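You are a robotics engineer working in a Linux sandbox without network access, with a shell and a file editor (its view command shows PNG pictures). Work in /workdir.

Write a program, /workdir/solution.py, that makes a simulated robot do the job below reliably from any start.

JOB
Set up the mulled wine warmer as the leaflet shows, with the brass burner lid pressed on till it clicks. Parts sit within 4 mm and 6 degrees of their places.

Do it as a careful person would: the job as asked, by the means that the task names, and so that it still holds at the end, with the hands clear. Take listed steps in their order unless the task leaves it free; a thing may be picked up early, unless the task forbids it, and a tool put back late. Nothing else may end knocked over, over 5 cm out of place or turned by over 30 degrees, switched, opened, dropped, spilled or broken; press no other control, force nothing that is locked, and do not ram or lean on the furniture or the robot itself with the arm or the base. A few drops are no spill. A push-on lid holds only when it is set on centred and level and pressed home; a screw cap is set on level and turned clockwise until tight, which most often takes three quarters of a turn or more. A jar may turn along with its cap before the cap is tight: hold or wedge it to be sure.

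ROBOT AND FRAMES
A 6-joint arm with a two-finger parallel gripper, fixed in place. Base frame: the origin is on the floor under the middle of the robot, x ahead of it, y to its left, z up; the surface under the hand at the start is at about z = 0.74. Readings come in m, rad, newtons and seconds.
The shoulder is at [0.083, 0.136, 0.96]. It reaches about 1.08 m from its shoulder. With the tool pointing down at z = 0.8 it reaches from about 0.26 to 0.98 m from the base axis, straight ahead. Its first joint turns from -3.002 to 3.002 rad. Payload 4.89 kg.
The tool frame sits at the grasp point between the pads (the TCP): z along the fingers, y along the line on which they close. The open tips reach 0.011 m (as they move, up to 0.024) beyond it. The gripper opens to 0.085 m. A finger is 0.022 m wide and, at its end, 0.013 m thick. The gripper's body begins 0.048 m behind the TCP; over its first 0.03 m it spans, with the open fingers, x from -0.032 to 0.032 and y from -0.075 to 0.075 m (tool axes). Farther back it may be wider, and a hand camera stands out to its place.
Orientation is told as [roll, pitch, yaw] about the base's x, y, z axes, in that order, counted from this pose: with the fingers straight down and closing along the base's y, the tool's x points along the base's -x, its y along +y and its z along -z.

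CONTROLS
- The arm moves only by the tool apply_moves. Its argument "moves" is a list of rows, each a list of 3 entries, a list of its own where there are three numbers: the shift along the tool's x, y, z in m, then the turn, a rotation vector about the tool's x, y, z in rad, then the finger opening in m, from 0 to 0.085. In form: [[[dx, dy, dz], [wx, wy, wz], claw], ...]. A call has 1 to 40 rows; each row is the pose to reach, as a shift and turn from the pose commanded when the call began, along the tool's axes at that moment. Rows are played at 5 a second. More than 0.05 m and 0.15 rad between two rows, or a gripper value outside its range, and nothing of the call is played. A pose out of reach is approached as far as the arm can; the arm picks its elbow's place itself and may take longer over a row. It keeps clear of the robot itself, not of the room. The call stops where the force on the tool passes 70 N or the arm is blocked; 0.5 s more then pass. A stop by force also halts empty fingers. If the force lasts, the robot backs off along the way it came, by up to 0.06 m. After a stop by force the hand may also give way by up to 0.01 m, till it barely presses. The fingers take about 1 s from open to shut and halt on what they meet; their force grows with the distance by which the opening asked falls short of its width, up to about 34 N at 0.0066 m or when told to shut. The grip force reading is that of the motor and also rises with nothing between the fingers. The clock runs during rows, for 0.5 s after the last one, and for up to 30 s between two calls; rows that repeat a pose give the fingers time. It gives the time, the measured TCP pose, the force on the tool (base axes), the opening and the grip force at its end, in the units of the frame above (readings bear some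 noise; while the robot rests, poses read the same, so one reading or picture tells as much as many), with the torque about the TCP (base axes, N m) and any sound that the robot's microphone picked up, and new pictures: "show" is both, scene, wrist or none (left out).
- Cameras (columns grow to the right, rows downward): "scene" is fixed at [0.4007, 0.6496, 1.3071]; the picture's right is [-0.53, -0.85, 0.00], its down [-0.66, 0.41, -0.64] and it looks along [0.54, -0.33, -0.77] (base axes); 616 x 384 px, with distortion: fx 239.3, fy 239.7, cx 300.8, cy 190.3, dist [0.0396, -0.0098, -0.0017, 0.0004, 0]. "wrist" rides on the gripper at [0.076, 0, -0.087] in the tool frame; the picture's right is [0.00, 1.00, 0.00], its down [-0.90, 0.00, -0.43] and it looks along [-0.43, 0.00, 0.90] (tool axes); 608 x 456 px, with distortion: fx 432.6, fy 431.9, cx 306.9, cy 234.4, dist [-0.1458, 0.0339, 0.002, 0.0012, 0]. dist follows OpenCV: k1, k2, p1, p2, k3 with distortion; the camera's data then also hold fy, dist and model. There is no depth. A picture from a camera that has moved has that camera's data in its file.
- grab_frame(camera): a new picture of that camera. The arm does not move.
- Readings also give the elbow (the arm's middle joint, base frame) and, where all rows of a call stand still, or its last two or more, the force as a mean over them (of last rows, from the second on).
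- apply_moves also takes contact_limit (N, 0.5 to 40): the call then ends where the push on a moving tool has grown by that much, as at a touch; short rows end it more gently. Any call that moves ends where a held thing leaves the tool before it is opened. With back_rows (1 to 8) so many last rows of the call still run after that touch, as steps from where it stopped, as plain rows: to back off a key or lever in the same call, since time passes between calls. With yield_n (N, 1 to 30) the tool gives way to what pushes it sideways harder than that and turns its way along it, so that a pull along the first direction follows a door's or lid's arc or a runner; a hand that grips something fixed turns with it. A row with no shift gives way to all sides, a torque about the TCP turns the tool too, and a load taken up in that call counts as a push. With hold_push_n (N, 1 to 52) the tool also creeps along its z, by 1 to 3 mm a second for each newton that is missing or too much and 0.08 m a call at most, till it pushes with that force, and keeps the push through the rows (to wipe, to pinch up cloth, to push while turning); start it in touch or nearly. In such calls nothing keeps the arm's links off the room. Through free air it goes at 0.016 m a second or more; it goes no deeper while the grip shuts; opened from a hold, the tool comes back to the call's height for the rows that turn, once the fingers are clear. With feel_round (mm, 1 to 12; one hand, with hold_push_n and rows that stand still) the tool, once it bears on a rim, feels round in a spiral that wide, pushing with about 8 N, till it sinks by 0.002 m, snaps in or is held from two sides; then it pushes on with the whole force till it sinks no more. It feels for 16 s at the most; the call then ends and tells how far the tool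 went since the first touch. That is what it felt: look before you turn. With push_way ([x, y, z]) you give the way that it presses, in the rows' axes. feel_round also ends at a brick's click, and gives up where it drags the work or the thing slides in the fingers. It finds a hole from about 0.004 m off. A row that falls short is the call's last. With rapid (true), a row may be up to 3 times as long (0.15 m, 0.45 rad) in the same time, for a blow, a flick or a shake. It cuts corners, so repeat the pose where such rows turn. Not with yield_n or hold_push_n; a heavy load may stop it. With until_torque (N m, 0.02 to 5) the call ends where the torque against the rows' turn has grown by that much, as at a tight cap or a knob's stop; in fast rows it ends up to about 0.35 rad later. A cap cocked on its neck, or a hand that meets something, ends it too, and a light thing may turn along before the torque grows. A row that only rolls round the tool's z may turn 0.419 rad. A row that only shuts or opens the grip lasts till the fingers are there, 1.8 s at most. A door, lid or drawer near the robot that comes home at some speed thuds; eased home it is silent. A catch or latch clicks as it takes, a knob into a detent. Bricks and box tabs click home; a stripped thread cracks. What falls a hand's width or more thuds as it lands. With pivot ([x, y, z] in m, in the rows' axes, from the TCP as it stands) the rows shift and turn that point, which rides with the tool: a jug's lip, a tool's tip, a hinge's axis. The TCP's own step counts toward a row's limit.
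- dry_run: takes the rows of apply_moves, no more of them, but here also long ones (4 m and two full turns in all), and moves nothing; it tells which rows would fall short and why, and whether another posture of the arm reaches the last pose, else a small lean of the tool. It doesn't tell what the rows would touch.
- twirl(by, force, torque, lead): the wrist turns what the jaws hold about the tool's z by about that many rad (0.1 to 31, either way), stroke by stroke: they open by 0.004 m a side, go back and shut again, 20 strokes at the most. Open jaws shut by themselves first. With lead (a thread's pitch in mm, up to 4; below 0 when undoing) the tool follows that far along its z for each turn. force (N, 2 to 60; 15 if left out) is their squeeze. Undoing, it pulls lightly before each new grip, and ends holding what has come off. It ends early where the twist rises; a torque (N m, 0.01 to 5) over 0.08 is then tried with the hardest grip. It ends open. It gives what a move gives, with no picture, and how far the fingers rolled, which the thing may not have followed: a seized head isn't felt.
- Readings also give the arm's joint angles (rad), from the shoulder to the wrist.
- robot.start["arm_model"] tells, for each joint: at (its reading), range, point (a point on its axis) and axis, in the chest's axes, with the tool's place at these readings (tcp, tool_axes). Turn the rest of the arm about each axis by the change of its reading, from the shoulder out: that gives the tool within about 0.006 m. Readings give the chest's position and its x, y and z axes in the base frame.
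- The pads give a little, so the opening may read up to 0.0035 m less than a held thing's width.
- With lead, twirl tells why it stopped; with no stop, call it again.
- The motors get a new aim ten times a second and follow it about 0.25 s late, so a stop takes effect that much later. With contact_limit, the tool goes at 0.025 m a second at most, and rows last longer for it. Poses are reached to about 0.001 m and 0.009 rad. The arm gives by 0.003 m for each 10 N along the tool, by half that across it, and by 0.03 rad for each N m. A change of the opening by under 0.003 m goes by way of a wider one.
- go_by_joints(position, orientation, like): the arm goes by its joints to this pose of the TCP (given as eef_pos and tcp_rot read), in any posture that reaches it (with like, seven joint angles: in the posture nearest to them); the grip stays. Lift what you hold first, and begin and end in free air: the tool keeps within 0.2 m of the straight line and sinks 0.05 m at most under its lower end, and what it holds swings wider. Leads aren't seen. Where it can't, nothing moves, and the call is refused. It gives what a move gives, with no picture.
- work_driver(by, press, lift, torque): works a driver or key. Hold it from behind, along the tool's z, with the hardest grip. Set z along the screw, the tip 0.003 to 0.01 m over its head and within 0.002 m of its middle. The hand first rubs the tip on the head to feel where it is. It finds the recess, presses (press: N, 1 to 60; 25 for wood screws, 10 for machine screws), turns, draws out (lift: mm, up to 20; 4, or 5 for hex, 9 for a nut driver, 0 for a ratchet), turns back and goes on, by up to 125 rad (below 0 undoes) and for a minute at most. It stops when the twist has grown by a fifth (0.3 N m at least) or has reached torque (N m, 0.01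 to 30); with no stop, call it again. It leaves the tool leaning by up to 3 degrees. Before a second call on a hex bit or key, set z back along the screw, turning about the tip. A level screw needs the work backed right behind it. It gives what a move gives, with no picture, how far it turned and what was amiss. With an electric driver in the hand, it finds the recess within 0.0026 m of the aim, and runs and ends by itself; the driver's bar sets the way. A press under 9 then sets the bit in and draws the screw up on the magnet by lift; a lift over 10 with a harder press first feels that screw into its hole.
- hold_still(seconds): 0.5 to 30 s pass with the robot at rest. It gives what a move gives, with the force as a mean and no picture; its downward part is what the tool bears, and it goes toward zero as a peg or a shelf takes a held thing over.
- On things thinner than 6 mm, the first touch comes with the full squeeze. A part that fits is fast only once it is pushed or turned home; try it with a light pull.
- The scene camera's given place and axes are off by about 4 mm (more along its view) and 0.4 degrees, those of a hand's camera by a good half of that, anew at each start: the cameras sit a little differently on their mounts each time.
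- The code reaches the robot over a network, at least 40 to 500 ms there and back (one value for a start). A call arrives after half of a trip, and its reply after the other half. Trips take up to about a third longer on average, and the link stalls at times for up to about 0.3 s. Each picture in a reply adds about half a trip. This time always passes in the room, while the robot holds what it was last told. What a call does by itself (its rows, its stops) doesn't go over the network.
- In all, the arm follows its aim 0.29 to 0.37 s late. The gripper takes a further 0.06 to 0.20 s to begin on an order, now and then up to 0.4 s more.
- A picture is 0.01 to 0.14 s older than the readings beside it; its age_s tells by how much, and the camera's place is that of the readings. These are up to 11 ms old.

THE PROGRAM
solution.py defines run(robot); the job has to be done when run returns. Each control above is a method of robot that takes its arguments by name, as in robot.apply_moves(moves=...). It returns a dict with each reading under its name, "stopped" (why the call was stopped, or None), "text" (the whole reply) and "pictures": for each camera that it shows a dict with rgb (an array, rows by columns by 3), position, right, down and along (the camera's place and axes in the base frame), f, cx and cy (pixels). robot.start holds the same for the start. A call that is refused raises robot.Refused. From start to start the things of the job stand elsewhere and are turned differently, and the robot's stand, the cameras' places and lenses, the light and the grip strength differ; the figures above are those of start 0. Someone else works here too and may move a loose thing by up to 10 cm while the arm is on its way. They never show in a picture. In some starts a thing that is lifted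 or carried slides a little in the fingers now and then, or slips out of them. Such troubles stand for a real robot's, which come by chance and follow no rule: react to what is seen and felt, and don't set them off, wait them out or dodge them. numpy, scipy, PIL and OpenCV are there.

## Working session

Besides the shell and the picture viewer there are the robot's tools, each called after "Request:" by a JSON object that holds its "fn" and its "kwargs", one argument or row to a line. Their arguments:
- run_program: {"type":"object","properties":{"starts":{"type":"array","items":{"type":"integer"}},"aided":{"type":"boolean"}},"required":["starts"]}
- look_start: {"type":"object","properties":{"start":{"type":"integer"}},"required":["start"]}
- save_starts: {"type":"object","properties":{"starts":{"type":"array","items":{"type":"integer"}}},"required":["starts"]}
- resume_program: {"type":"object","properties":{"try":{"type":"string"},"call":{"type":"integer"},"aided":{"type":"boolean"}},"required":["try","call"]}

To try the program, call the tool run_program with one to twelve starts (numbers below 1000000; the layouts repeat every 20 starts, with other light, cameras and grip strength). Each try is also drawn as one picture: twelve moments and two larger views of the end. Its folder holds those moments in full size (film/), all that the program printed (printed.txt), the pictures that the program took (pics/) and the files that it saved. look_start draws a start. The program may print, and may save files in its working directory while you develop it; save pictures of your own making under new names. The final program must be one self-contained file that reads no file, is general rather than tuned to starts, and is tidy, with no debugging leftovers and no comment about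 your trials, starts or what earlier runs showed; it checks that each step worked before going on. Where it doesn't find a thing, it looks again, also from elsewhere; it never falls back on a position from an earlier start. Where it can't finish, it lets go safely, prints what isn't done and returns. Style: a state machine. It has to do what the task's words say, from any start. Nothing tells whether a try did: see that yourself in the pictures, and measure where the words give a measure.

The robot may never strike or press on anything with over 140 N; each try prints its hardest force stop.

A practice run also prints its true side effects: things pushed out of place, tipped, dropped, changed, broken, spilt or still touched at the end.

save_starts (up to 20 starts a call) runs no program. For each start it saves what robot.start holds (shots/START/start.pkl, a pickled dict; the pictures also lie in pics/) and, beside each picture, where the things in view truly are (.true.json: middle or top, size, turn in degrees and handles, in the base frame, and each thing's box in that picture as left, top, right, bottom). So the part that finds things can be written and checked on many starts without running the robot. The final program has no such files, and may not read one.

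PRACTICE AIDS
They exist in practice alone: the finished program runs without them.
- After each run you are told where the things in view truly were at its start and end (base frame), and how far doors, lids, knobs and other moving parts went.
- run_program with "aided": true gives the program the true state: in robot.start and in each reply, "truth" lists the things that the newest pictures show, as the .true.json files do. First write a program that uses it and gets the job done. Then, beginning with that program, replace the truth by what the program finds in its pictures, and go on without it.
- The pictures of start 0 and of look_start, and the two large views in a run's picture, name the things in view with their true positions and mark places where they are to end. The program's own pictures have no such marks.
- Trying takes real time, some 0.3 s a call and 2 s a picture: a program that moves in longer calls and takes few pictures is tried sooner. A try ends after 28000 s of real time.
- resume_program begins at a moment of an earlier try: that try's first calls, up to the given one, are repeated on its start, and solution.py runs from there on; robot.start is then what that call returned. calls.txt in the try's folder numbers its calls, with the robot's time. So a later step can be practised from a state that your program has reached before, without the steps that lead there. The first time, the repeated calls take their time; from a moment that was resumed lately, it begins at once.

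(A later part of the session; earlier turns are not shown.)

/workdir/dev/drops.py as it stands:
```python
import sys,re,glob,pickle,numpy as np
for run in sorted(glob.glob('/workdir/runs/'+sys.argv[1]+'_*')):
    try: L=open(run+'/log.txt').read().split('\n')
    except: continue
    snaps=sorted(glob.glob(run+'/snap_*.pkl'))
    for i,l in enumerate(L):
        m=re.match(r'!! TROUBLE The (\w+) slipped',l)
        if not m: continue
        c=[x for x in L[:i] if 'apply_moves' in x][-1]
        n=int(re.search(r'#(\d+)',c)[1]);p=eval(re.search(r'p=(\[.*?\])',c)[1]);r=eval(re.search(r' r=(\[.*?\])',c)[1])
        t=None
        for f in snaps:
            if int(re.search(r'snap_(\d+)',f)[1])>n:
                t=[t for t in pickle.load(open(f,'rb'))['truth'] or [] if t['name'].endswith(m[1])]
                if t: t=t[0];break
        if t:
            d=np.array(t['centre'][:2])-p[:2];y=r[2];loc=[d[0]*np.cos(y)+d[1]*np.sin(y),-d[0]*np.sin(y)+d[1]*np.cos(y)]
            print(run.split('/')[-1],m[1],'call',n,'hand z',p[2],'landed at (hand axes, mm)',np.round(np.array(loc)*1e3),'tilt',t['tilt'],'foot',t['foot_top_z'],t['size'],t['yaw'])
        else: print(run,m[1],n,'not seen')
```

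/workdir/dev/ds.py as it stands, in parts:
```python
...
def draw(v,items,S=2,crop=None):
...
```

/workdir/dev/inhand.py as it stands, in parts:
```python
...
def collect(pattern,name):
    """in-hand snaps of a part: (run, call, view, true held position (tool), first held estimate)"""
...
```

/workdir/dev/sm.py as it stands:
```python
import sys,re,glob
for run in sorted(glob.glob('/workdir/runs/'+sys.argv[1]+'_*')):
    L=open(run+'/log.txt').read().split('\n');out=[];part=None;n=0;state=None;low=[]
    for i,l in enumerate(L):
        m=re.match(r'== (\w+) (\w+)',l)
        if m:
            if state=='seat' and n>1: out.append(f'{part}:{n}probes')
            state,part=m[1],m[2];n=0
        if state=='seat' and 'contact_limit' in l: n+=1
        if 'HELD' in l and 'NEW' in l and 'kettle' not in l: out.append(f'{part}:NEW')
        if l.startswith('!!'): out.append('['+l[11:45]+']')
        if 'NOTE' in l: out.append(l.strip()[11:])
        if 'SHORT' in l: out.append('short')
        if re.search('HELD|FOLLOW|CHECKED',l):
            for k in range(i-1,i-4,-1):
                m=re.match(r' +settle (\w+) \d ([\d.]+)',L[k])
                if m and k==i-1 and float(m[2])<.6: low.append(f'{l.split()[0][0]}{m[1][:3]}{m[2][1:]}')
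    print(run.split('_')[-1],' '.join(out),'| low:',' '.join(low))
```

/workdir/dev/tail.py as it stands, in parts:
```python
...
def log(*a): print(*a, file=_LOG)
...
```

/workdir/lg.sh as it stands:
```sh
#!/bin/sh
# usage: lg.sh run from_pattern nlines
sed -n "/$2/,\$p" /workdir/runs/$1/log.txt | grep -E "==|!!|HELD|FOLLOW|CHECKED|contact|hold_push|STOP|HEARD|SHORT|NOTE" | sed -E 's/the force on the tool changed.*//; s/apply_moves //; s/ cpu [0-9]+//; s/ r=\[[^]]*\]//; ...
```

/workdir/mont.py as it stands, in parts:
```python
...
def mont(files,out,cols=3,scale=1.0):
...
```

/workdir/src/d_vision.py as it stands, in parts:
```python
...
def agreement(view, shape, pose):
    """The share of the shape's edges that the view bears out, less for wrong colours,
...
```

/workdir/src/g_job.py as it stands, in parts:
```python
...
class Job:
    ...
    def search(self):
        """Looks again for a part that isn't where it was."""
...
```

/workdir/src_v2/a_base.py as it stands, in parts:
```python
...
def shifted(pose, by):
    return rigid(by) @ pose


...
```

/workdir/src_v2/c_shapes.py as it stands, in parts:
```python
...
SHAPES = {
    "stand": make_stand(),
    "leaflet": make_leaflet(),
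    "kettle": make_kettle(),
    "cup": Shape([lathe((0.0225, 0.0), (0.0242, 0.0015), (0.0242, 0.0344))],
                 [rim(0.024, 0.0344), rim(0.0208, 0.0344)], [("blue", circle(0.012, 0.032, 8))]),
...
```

```bash
cd /workdir && python3 dev/drops.py 019; python3 dev/sm.py 019; ./lg.sh 019_start14 "== carry loaf" 30; grep -B3 "left the tool" runs/019_*/log.txt | grep apply | cut -c9-170
```

```text
019_start14 kettle call 108 hand z 1.029 landed at (hand axes, mm) [ 3. 43.] tilt 0 foot [0.74, 0.829] [0.24, 0.12, 0.089] 150.0
019_start14 kettle call 125 hand z 1.0921 landed at (hand axes, mm) [141.  36.] tilt 0 foot [0.74, 0.829] [0.24, 0.12, 0.089] -125.0
019_start15 cup call 31 hand z 1.0383 landed at (hand axes, mm) [ 1. -5.] tilt 0 foot [0.74, 0.774] [0.048, 0.048, 0.034] 39.0
019_start15 cup call 46 hand z 0.8409 landed at (hand axes, mm) [ 0. 10.] tilt 0 foot [0.74, 0.774] [0.048, 0.048, 0.034] 33.0
019_start15 kettle call 120 hand z 1.0491 landed at (hand axes, mm) [ 13. -57.] tilt 0 foot [0.74, 0.829] [0.24, 0.12, 0.089] 23.0
019_start19 loaf call 193 hand z 1.0338 landed at (hand axes, mm) [ 163. -305.] tilt 94 foot [0.725, 0.795] [0.046, 0.046, 0.102] 15.0
019_start2 cup call 26 hand z 1.0665 landed at (hand axes, mm) [ 1. -1.] tilt 0 foot [0.74, 0.774] [0.048, 0.048, 0.034] -117.0
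019_start2 loaf call 158 hand z 1.0575 landed at (hand axes, mm) [  8. -47.] tilt 94 foot [0.727, 0.793] [0.046, 0.046, 0.102] -56.0
start14 [The lid needs a better hold] [The kettle slipped out of the fing] [The kettle slipped out of the fing] [The stand isn't where it was] [The arm didn't get where it was se] loaf:2probes [The loaf isn't seen in its place] | low: Hloa.19 Hloa.14 Hloa.23
start15 [The cup slipped out of the fingers] [The cup slipped out of the fingers] cup:NEW [The kettle slipped out of the fing] basket:NEW cradle:NEW | low: 
start16 [The cup isn't between the fingers] [The cup has moved] cradle:NEW | low: 
start19 [The cup isn't between the fingers] [The cup has moved] cup:NEW cup:NEW cup:NEW cup:3probes [The loaf slipped out of the finger] [The loaf wasn't found] | low: Hcup.53
start2 [The cup slipped out of the fingers] [The loaf slipped out of the finger] [The loaf wasn't found] | low: 
== carry loaf call 225
 #226 n=18 t=429.7 p=[0.3529, -0.6879, 1.0581] F=[0.5, 0.4, 1.4] op=0.0384 g=0.1 STOP stopped in row 10: the held thing left the tool; the commanded pose is now the measured one HEARD thud 
!! TROUBLE The arm didn't get where it was sent
== back_off loaf call 226
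 #227 n=6 {'contact_limit': 15} t=433.2 p=[0.3515, -0.6908, 1.1229] F=[0.5, 0.0, 0.7] op=0.0384 g=0.2 
== carry loaf call 227
 HELD loaf same [ 0.2 0.3 71.6] world [ 465. -386.6 982.2] yaw 20.9 tilt 0.1 TRUE [0.356, -0.808] foot 0.726 yaw 12 tilt 94
== seat loaf call 229
 HELD loaf same [ 0.2 0.3 71.6] world [ 467.3 -345.2 917.7] yaw 20.9 tilt 0.1 TRUE [0.356, -0.808] foot 0.726 yaw 12 tilt 94
 #235 n=22 {'contact_limit': 3.5} t=449.1 p=[0.4691, -0.3452, 0.961] F=[1.0, 0.6, -0.3] op=0.0384 g=0 
 HELD loaf same [ 0.2 0.3 71.6] world [ 470. -344.3 915.5] yaw 20.9 tilt 0.1 TRUE [0.356, -0.808] foot 0.726 yaw 12 tilt 94
 #241 n=22 {'contact_limit': 3.5} t=460.5 p=[0.4708, -0.3423, 0.9622] F=[1.2, -0.3, 0.0] op=0.0384 g=0 
== check loaf call 241
!! TROUBLE The loaf isn't seen in its place
== search loaf call 245
_start14/log.txt:   #108 apply_moves n=22  t=209.9 p=[0.6806, -0.1459, 1.029] r=[-0.008, -0.003, 0.166] F=[-0.2, -0.2, -0.5] op=0.0001 g=18.7 STOP stopped in row 
_start14/log.txt:   #125 apply_moves n=23  t=238.6 p=[0.5765, -0.1803, 1.0921] r=[0.002, -0.004, 0.171] F=[-0.9, -1.0, 0.4] op=0.0 g=18.6 STOP stopped in row 14: 
_start14/log.txt:   #226 apply_moves n=18  t=429.7 p=[0.3529, -0.6879, 1.0581] r=[-0.002, 0.002, -1.327] F=[0.5, 0.4, 1.4] op=0.0384 g=0.1 STOP stopped in row 10:
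_start15/log.txt:   #31 apply_moves n=21  t=87.7 p=[0.7696, -0.2196, 1.0383] r=[0.0, 0.002, -0.572] F=[1.4, -1.2, -3.2] op=0.0463 g=0.1 STOP stopped in row 9: the
_start15/log.txt:   #120 apply_moves n=21  t=233.4 p=[0.5836, 0.3497, 1.0491] r=[0.002, 0.0, 0.548] F=[0.6, -0.5, 0.4] op=0.0 g=28.7 STOP stopped in row 7: the he
_start19/log.txt:   #193 apply_moves n=5  t=427.8 p=[0.5004, 0.2462, 1.0338] r=[0.002, 0.014, 0.218] F=[-0.2, 1.0, 1.0] op=0.038 g=0.0 STOP stopped in row 5: the 
_start2/log.txt:   #26 apply_moves n=17  t=74.3 p=[0.531, -0.5211, 1.0665] r=[0.002, -0.005, -0.237] F=[-0.4, 0.4, 0.4] op=0.0463 g=0.0 STOP stopped in row 9: the
_start2/log.txt:   #158 apply_moves n=14  t=309.0 p=[0.4772, -0.422, 1.0575] r=[-0.002, 0.004, -1.035] F=[0.5, 0.1, 0.2] op=0.0382 g=0.0 STOP stopped in row 12: t
```

```bash
cd /workdir && grep -h "HELD" runs/019_*/log.txt | grep -v kettle | python3 -c "
import sys,re
for l in sys.stdin:
    m=re.search(r'HELD (\w+) (\w+) \[(.*?)\] world \[(.*?)\] yaw \S+ tilt (\S+) +TRUE \[(.*?)\] foot (\S+) yaw \S+ tilt (\S+)',l)
    if not m: continue
    w=[float(x) for x in m[4].split()];t=[float(x)*1e3 for x in m[6].split(',')]+[float(m[7])*1e3]
    e=[round(a-b,1) for a,b in zip(w,t)]
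    if m[2]=='NEW' or max(map(abs,e))>1.8: print(m[1],m[2],m[3],'err',e,'tilt',m[5],m[8])
"; python3 - <<'E'
import re,glob,collections
for f in sorted(glob.glob('/workdir/runs/019_*/log.txt')):
    L=open(f).read().split('\n');W=collections.defaultdict(list)
    for i,l in enumerate(L):
        if 'HELD' in l:
            for k in range(i,i-12,-1):
                if 'apply_moves' in L[k]: W[l.split()[1]].append(re.search(r'op=0.0([\d.]+) g=([\d.]+)',L[k]).expand(r'\1/\2'));break
    print(f[14:26],{k:v[:1]+v[-1:] for k,v in W.items()})
E
```

```text
loaf same  0.2  0.3 71.6 err [109.0, 421.4, 256.2] tilt 0.1 94
loaf same  0.2  0.3 71.6 err [111.3, 462.8, 191.7] tilt 0.1 94
loaf same  0.2  0.3 71.6 err [114.0, 463.7, 189.5] tilt 0.1 94
cup NEW -0.4 -0.4 38.6 err [0.3, -0.9, 1.0] tilt 1.4 0
basket NEW  1.2 -0.5 67.  err [-2.3, 0.9, 1.9] tilt 0.7 0
basket same  1.2 -0.5 67.  err [-1.3, 0.9, 2.0] tilt 0.3 0
cradle NEW  0.  -0.1 26.9 err [0.2, 0.3, 1.3] tilt 1.0 1
cradle NEW  1.1 -0.2 29.6 err [0.0, 0.0, 1.1] tilt 0.8 1
cup NEW -0.8  0.  37.9 err [1.3, -0.6, -0.4] tilt 0.6 0
cup NEW  5.9  0.3 34.6 err [-5.9, 0.8, 5.9] tilt 3.8 1
cup NEW -0.8  0.  37.6 err [6.7, -1.4, 5.0] tilt 14.8 11
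cup same -0.8  0.  37.6 err [1.9, 0.0, 0.2] tilt 0.1 4
019_start14/ {'cup': ['482/2.9', '482/3.2'], 'lid': ['314/4.9', '32/6.9'], 'kettle': ['05/21.5', '055/21.0'], 'basket': ['391/1.9', '391/2.0'], 'cradle': ['547/3.9', '547/3.5'], 'loaf': ['39/6.4', '384/0.1']}
019_start15/ {'cup': ['479/4.4', '474/4.3'], 'lid': ['315/6.9', '315/6.4'], 'kettle': ['053/34.2', '052/34.1'], 'basket': ['396/3.9', '396/4.6'], 'cradle': ['549/5.7', '549/4.7'], 'loaf': ['391/6.7', '391/6.5']}
019_start16/ {'cup': ['477/3.3', '477/3.8'], 'lid': ['319/4.0', '319/4.4'], 'kettle': ['05/29.4', '05/29.9'], 'basket': ['4/4.0', '4/4.2'], 'cradle': ['55/4.4', '55/4.7'], 'loaf': ['393/3.6', '386/3.2']}
019_start19/ {'cup': ['478/2.7', '478/2.1'], 'lid': ['32/3.1', '32/3.0'], 'kettle': ['055/19.7', '055/19.3'], 'basket': ['396/2.2', '396/2.6'], 'cradle': ['549/4.1', '549/3.6'], 'loaf': ['396/3.0', '396/3.4']}
019_start2/l {'cup': ['48/5.0', '479/4.5'], 'lid': ['316/7.2', '316/6.6'], 'kettle': ['053/32.5', '053/32.2'], 'basket': ['398/4.5', '398/4.0'], 'cradle': ['554/5.0', '554/5.1'], 'loaf': ['391/3.9', '391/3.9']}
```

```bash
cd /workdir && sed -n '/== carry cup/,/== check cup/p' runs/019_start19/log.txt | sed -E 's/the force on the tool changed.*//; s/apply_moves //; s/ r=\[[^]]*\]//; s/ +/ /g' | cut -c1-170 | head -70
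```

```text
== carry cup call 41 cpu 41
 #42 n=19 t=119.7 p=[0.4975, 0.2444, 1.1345] F=[-0.4, 0.1, -0.2] op=0.0478 g=2.6 
 #43 look
 settle cup 1 0.34 [ 1.2 -0.3 33.1] yaw 14.9 tilt 179.4
 settle cup 1 0.93 [-0.8 0. 37.9] yaw 14.9 tilt 179.4
 HELD cup NEW [-0.8 0. 37.9] world [ 498.3 244.4 1096.6] yaw -25.0 tilt 0.6 TRUE [0.497, 0.245] foot 1.097 yaw -160.0 tilt 0
 settle stand 1 1.00 [499.3 245.7 740. ] yaw 35.0 tilt 0.0
== seat cup call 43 cpu 42
 #44 n=11 t=124.6 p=[0.4991, 0.2465, 0.8392] F=[0.3, 0.2, -0.8] op=0.0478 g=2.7 
 #45 n=4 t=126.5 p=[0.4993, 0.2455, 0.8014] F=[-0.3, 0.6, -0.1] op=0.0478 g=2.7 
 #46 look
 settle cup 1 0.34 [-0.2 0.3 36.1] yaw 14.9 tilt 178.8
 settle cup 1 0.66 [ 5.9 0.3 34.6] yaw 14.9 tilt 176.8
 settle cup 1 0.51 [ 3.7 0.3 39.6] yaw 14.9 tilt 179.4
 settle cup 1 0.51 [ 5.6 -0.1 38.2] yaw 14.9 tilt 174.3
 settle cup 1 0.46 [ 6.4 0.1 46.6] yaw 14.7 tilt 171.5
 settle cup 1 0.46 [-7.9 0.1 43.8] yaw 14.7 tilt 168.8
 settle cup 1 0.53 [-8.6 -0.1 48.6] yaw 14.6 tilt 169.8
 HELD cup NEW [ 5.9 0.3 34.6] world [493.1 246.8 766.9] yaw -24.9 tilt 3.8 TRUE [0.499, 0.246] foot 0.761 yaw -159.0 tilt 1
 #47 n=2 t=129.6 p=[0.5037, 0.2447, 0.7952] F=[-1.0, -0.4, 0.8] op=0.0478 g=2.8 
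 #48 n=2 t=131.1 p=[0.5038, 0.2447, 0.7958] F=[0.6, 0.3, -1.0] op=0.0478 g=2.3 
 #49 n=2 t=132.6 p=[0.5026, 0.2448, 0.7966] F=[-0.1, 0.8, -0.6] op=0.0478 g=2.9 
 #50 n=2 t=134.1 p=[0.5027, 0.2445, 0.7964] F=[0.2, -0.4, -1.1] op=0.0478 g=2.4 
 #51 n=2 t=135.5 p=[0.5028, 0.2445, 0.7953] F=[0.4, -0.7, -0.9] op=0.0478 g=3.0 
 #52 n=16 {'contact_limit': 3.5} t=137.8 p=[0.5027, 0.2447, 0.7918] F=[1.0, -0.2, -0.5] op=0.0478 g=2.3 STOP stopped in row 6: 
 #53 n=2 t=139.4 p=[0.5029, 0.2448, 0.7955] F=[0.5, -0.1, -0.8] op=0.0478 g=2.5 
 #54 look
 settle cup 1 0.56 [ 3.6 0. 37.5] yaw 14.9 tilt 177.9
 settle cup 1 0.55 [10.4 0.4 31. ] yaw 14.9 tilt 177.6
 settle cup 1 0.62 [ 9.7 0.3 30.9] yaw 14.9 tilt 177.9
 settle cup 1 0.52 [11.9 0.1 30.1] yaw 14.8 tilt 172.5
 settle cup 1 0.51 [12.8 0.4 36.8] yaw 14.6 tilt 170.9
 settle cup 1 0.72 [-0.8 0. 37.6] yaw 14.5 tilt 168.3
 settle cup 1 0.71 [-0.8 0. 37.6] yaw 14.5 tilt 168.3
 HELD cup NEW [-0.8 0. 37.6] world [505.7 244.6 758. ] yaw -24.4 tilt 14.8 TRUE [0.499, 0.246] foot 0.753 yaw -159.0 tilt 11
 #55 n=3 t=142.7 p=[0.507, 0.2438, 0.7976] F=[0.4, -0.1, -0.2] op=0.0478 g=2.7 
 #56 n=2 t=144.2 p=[0.5073, 0.244, 0.7983] F=[-1.2, -0.2, -0.4] op=0.0478 g=2.1 
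 #57 n=16 {'contact_limit': 3.5} t=146.2 p=[0.5069, 0.2438, 0.7937] F=[-1.1, -1.3, -0.8] op=0.0478 g=2.6 STOP stopped in row 5: 
 #58 n=2 t=147.7 p=[0.5077, 0.2436, 0.7991] F=[-1.8, 0.0, 0.1] op=0.0478 g=2.1 
 #59 look
 settle cup 1 0.97 [ 2. 0.1 36.2] yaw 14.5 tilt 170.9
 HELD cup same [-0.8 0. 37.6] world [500.9 245. 762.2] yaw -25.3 tilt 0.1 TRUE [0.499, 0.245] foot 0.762 yaw -160.0 tilt 4
 #60 n=2 t=150.1 p=[0.5051, 0.2456, 0.7985] F=[0.5, 0.9, -0.5] op=0.0478 g=3.0 
 #61 n=2 t=151.6 p=[0.5051, 0.2456, 0.7985] F=[0.5, -0.2, -1.3] op=0.0478 g=2.2 
 #62 n=2 t=153.0 p=[0.5039, 0.2454, 0.7986] F=[0.2, 0.1, -0.5] op=0.0478 g=2.6 
 #63 n=2 t=154.5 p=[0.5039, 0.2443, 0.7974] F=[0.1, -0.3, -0.8] op=0.0478 g=2.6 
 #64 n=2 t=156.0 p=[0.5051, 0.2443, 0.798] F=[0.1, -0.4, -0.7] op=0.0478 g=2.5 
 #65 n=16 {'contact_limit': 3.5} t=159.1 p=[0.5048, 0.245, 0.7892] F=[-1.2, 0.4, -0.3] op=0.0478 g=2.0 STOP stopped in row 10: 
== check cup call 65 cpu 44
```

```bash
cd /workdir && python3 - <<'E'
exec(open('/workdir/dev/inhand.py').read().split("if __name__")[0])
ims=[]
V=collect('01[89]*','cup')
V=[v for v in V if np.abs(v.off).max()<.004]
pick=[v for v in V if v.tag.startswith(('19_19/046','19_19/043'))]+V[2::8][:6]
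for v in pick:
    p=v.hand@(shifted(v.held0,v.off) if np.abs(v.off).max()>.002 else v.held0)
    print(v.tag,end=' ');ims.append(draw(v,[(SHAPES['cup'],p)],2)[370:860,390:840])
mont(ims,'/workdir/pics/a.png',4)
E
```

```text
8_10/030 8_14/043 8_17/029 18_8/026 9_14/030 9_19/041 
```

View /workdir/pics/a.png

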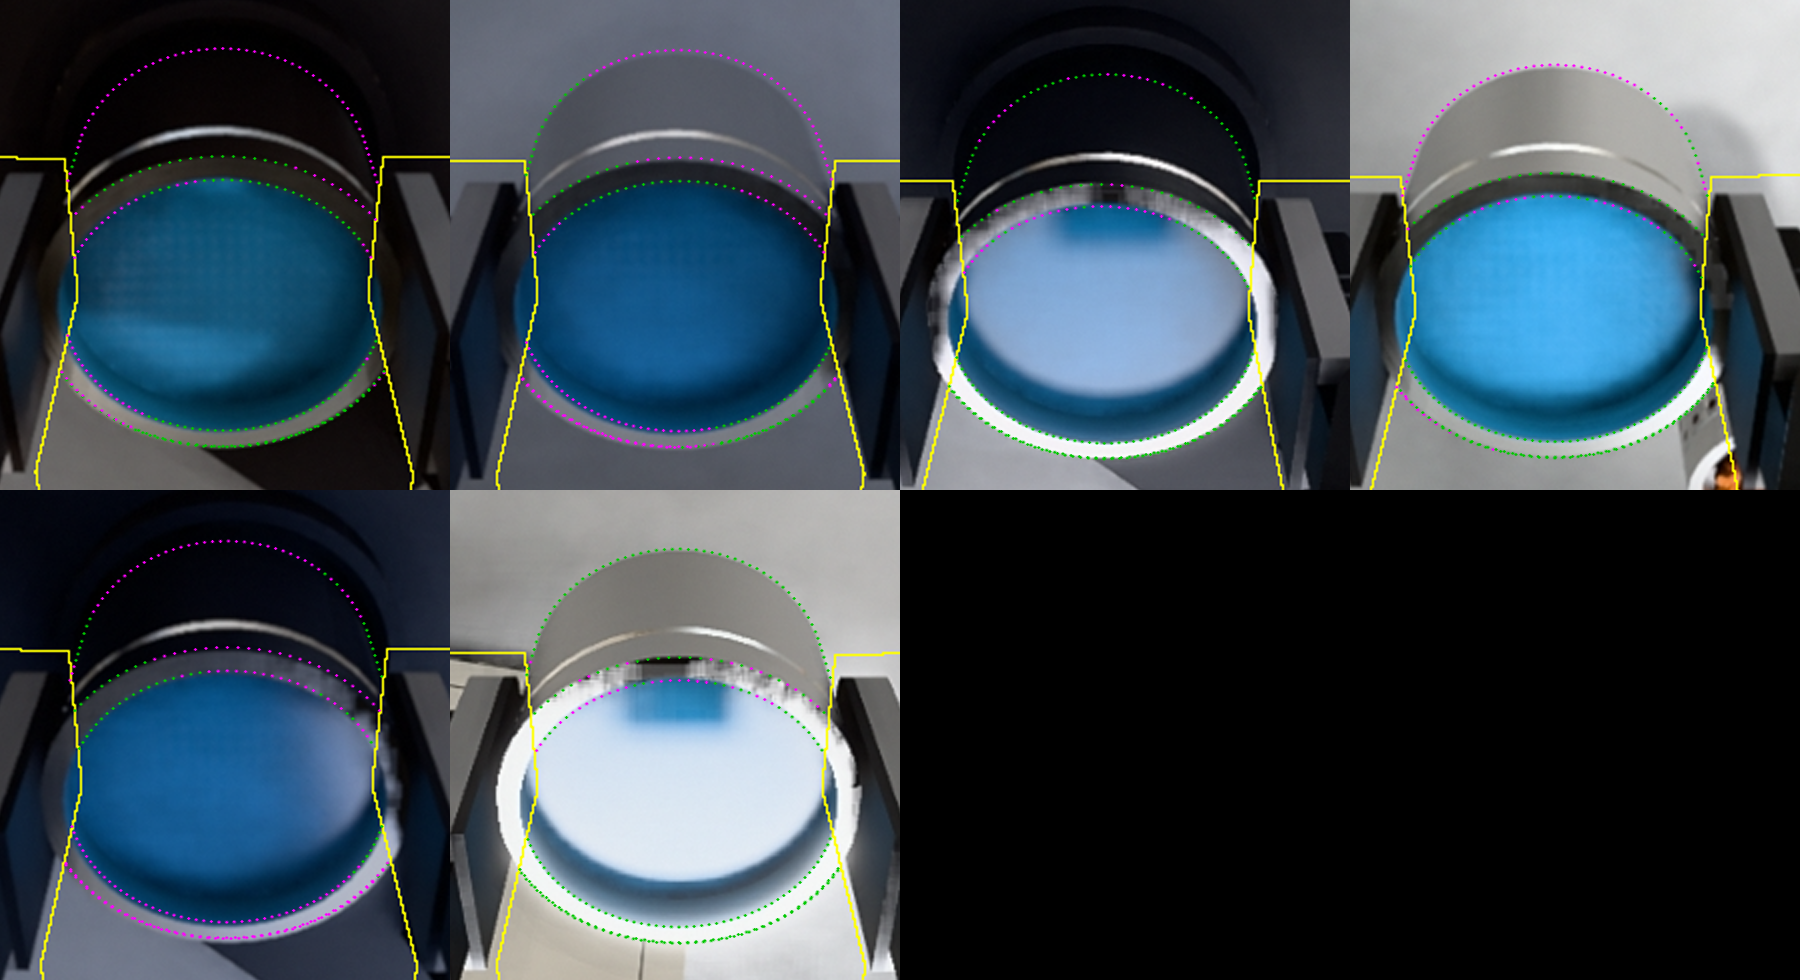

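```bash
cd /workdir && python3 - <<'E'
exec(open('/workdir/dev/inhand.py').read().split("if __name__")[0])
ims=[]
for name,y0 in (('basket',370),('cradle',400),('loaf',400)):
    V=[v for v in collect('01[89]*',name) if np.abs(v.off).max()<.0012]
    for v in V[2::7][:4]:
        p=v.hand@v.held0
        print(v.tag,'%.2f'%agreement(v,SHAPES[name],p)[0],end=' ');ims.append(draw(v,[(SHAPES[name],p)],2)[y0-60:y0+510,390:840])
mont(ims,'/workdir/pics/a.png',4)
E
```

```text
8_10/111 0.52 8_14/147 0.44 8_18/112 0.55 18_8/114 0.62 8_10/139 0.71 8_14/182 0.64 8_18/137 0.40 18_8/138 0.75 8_10/160 0.70 8_14/204 0.50 8_18/158 0.56 18_8/163 0.50 
```

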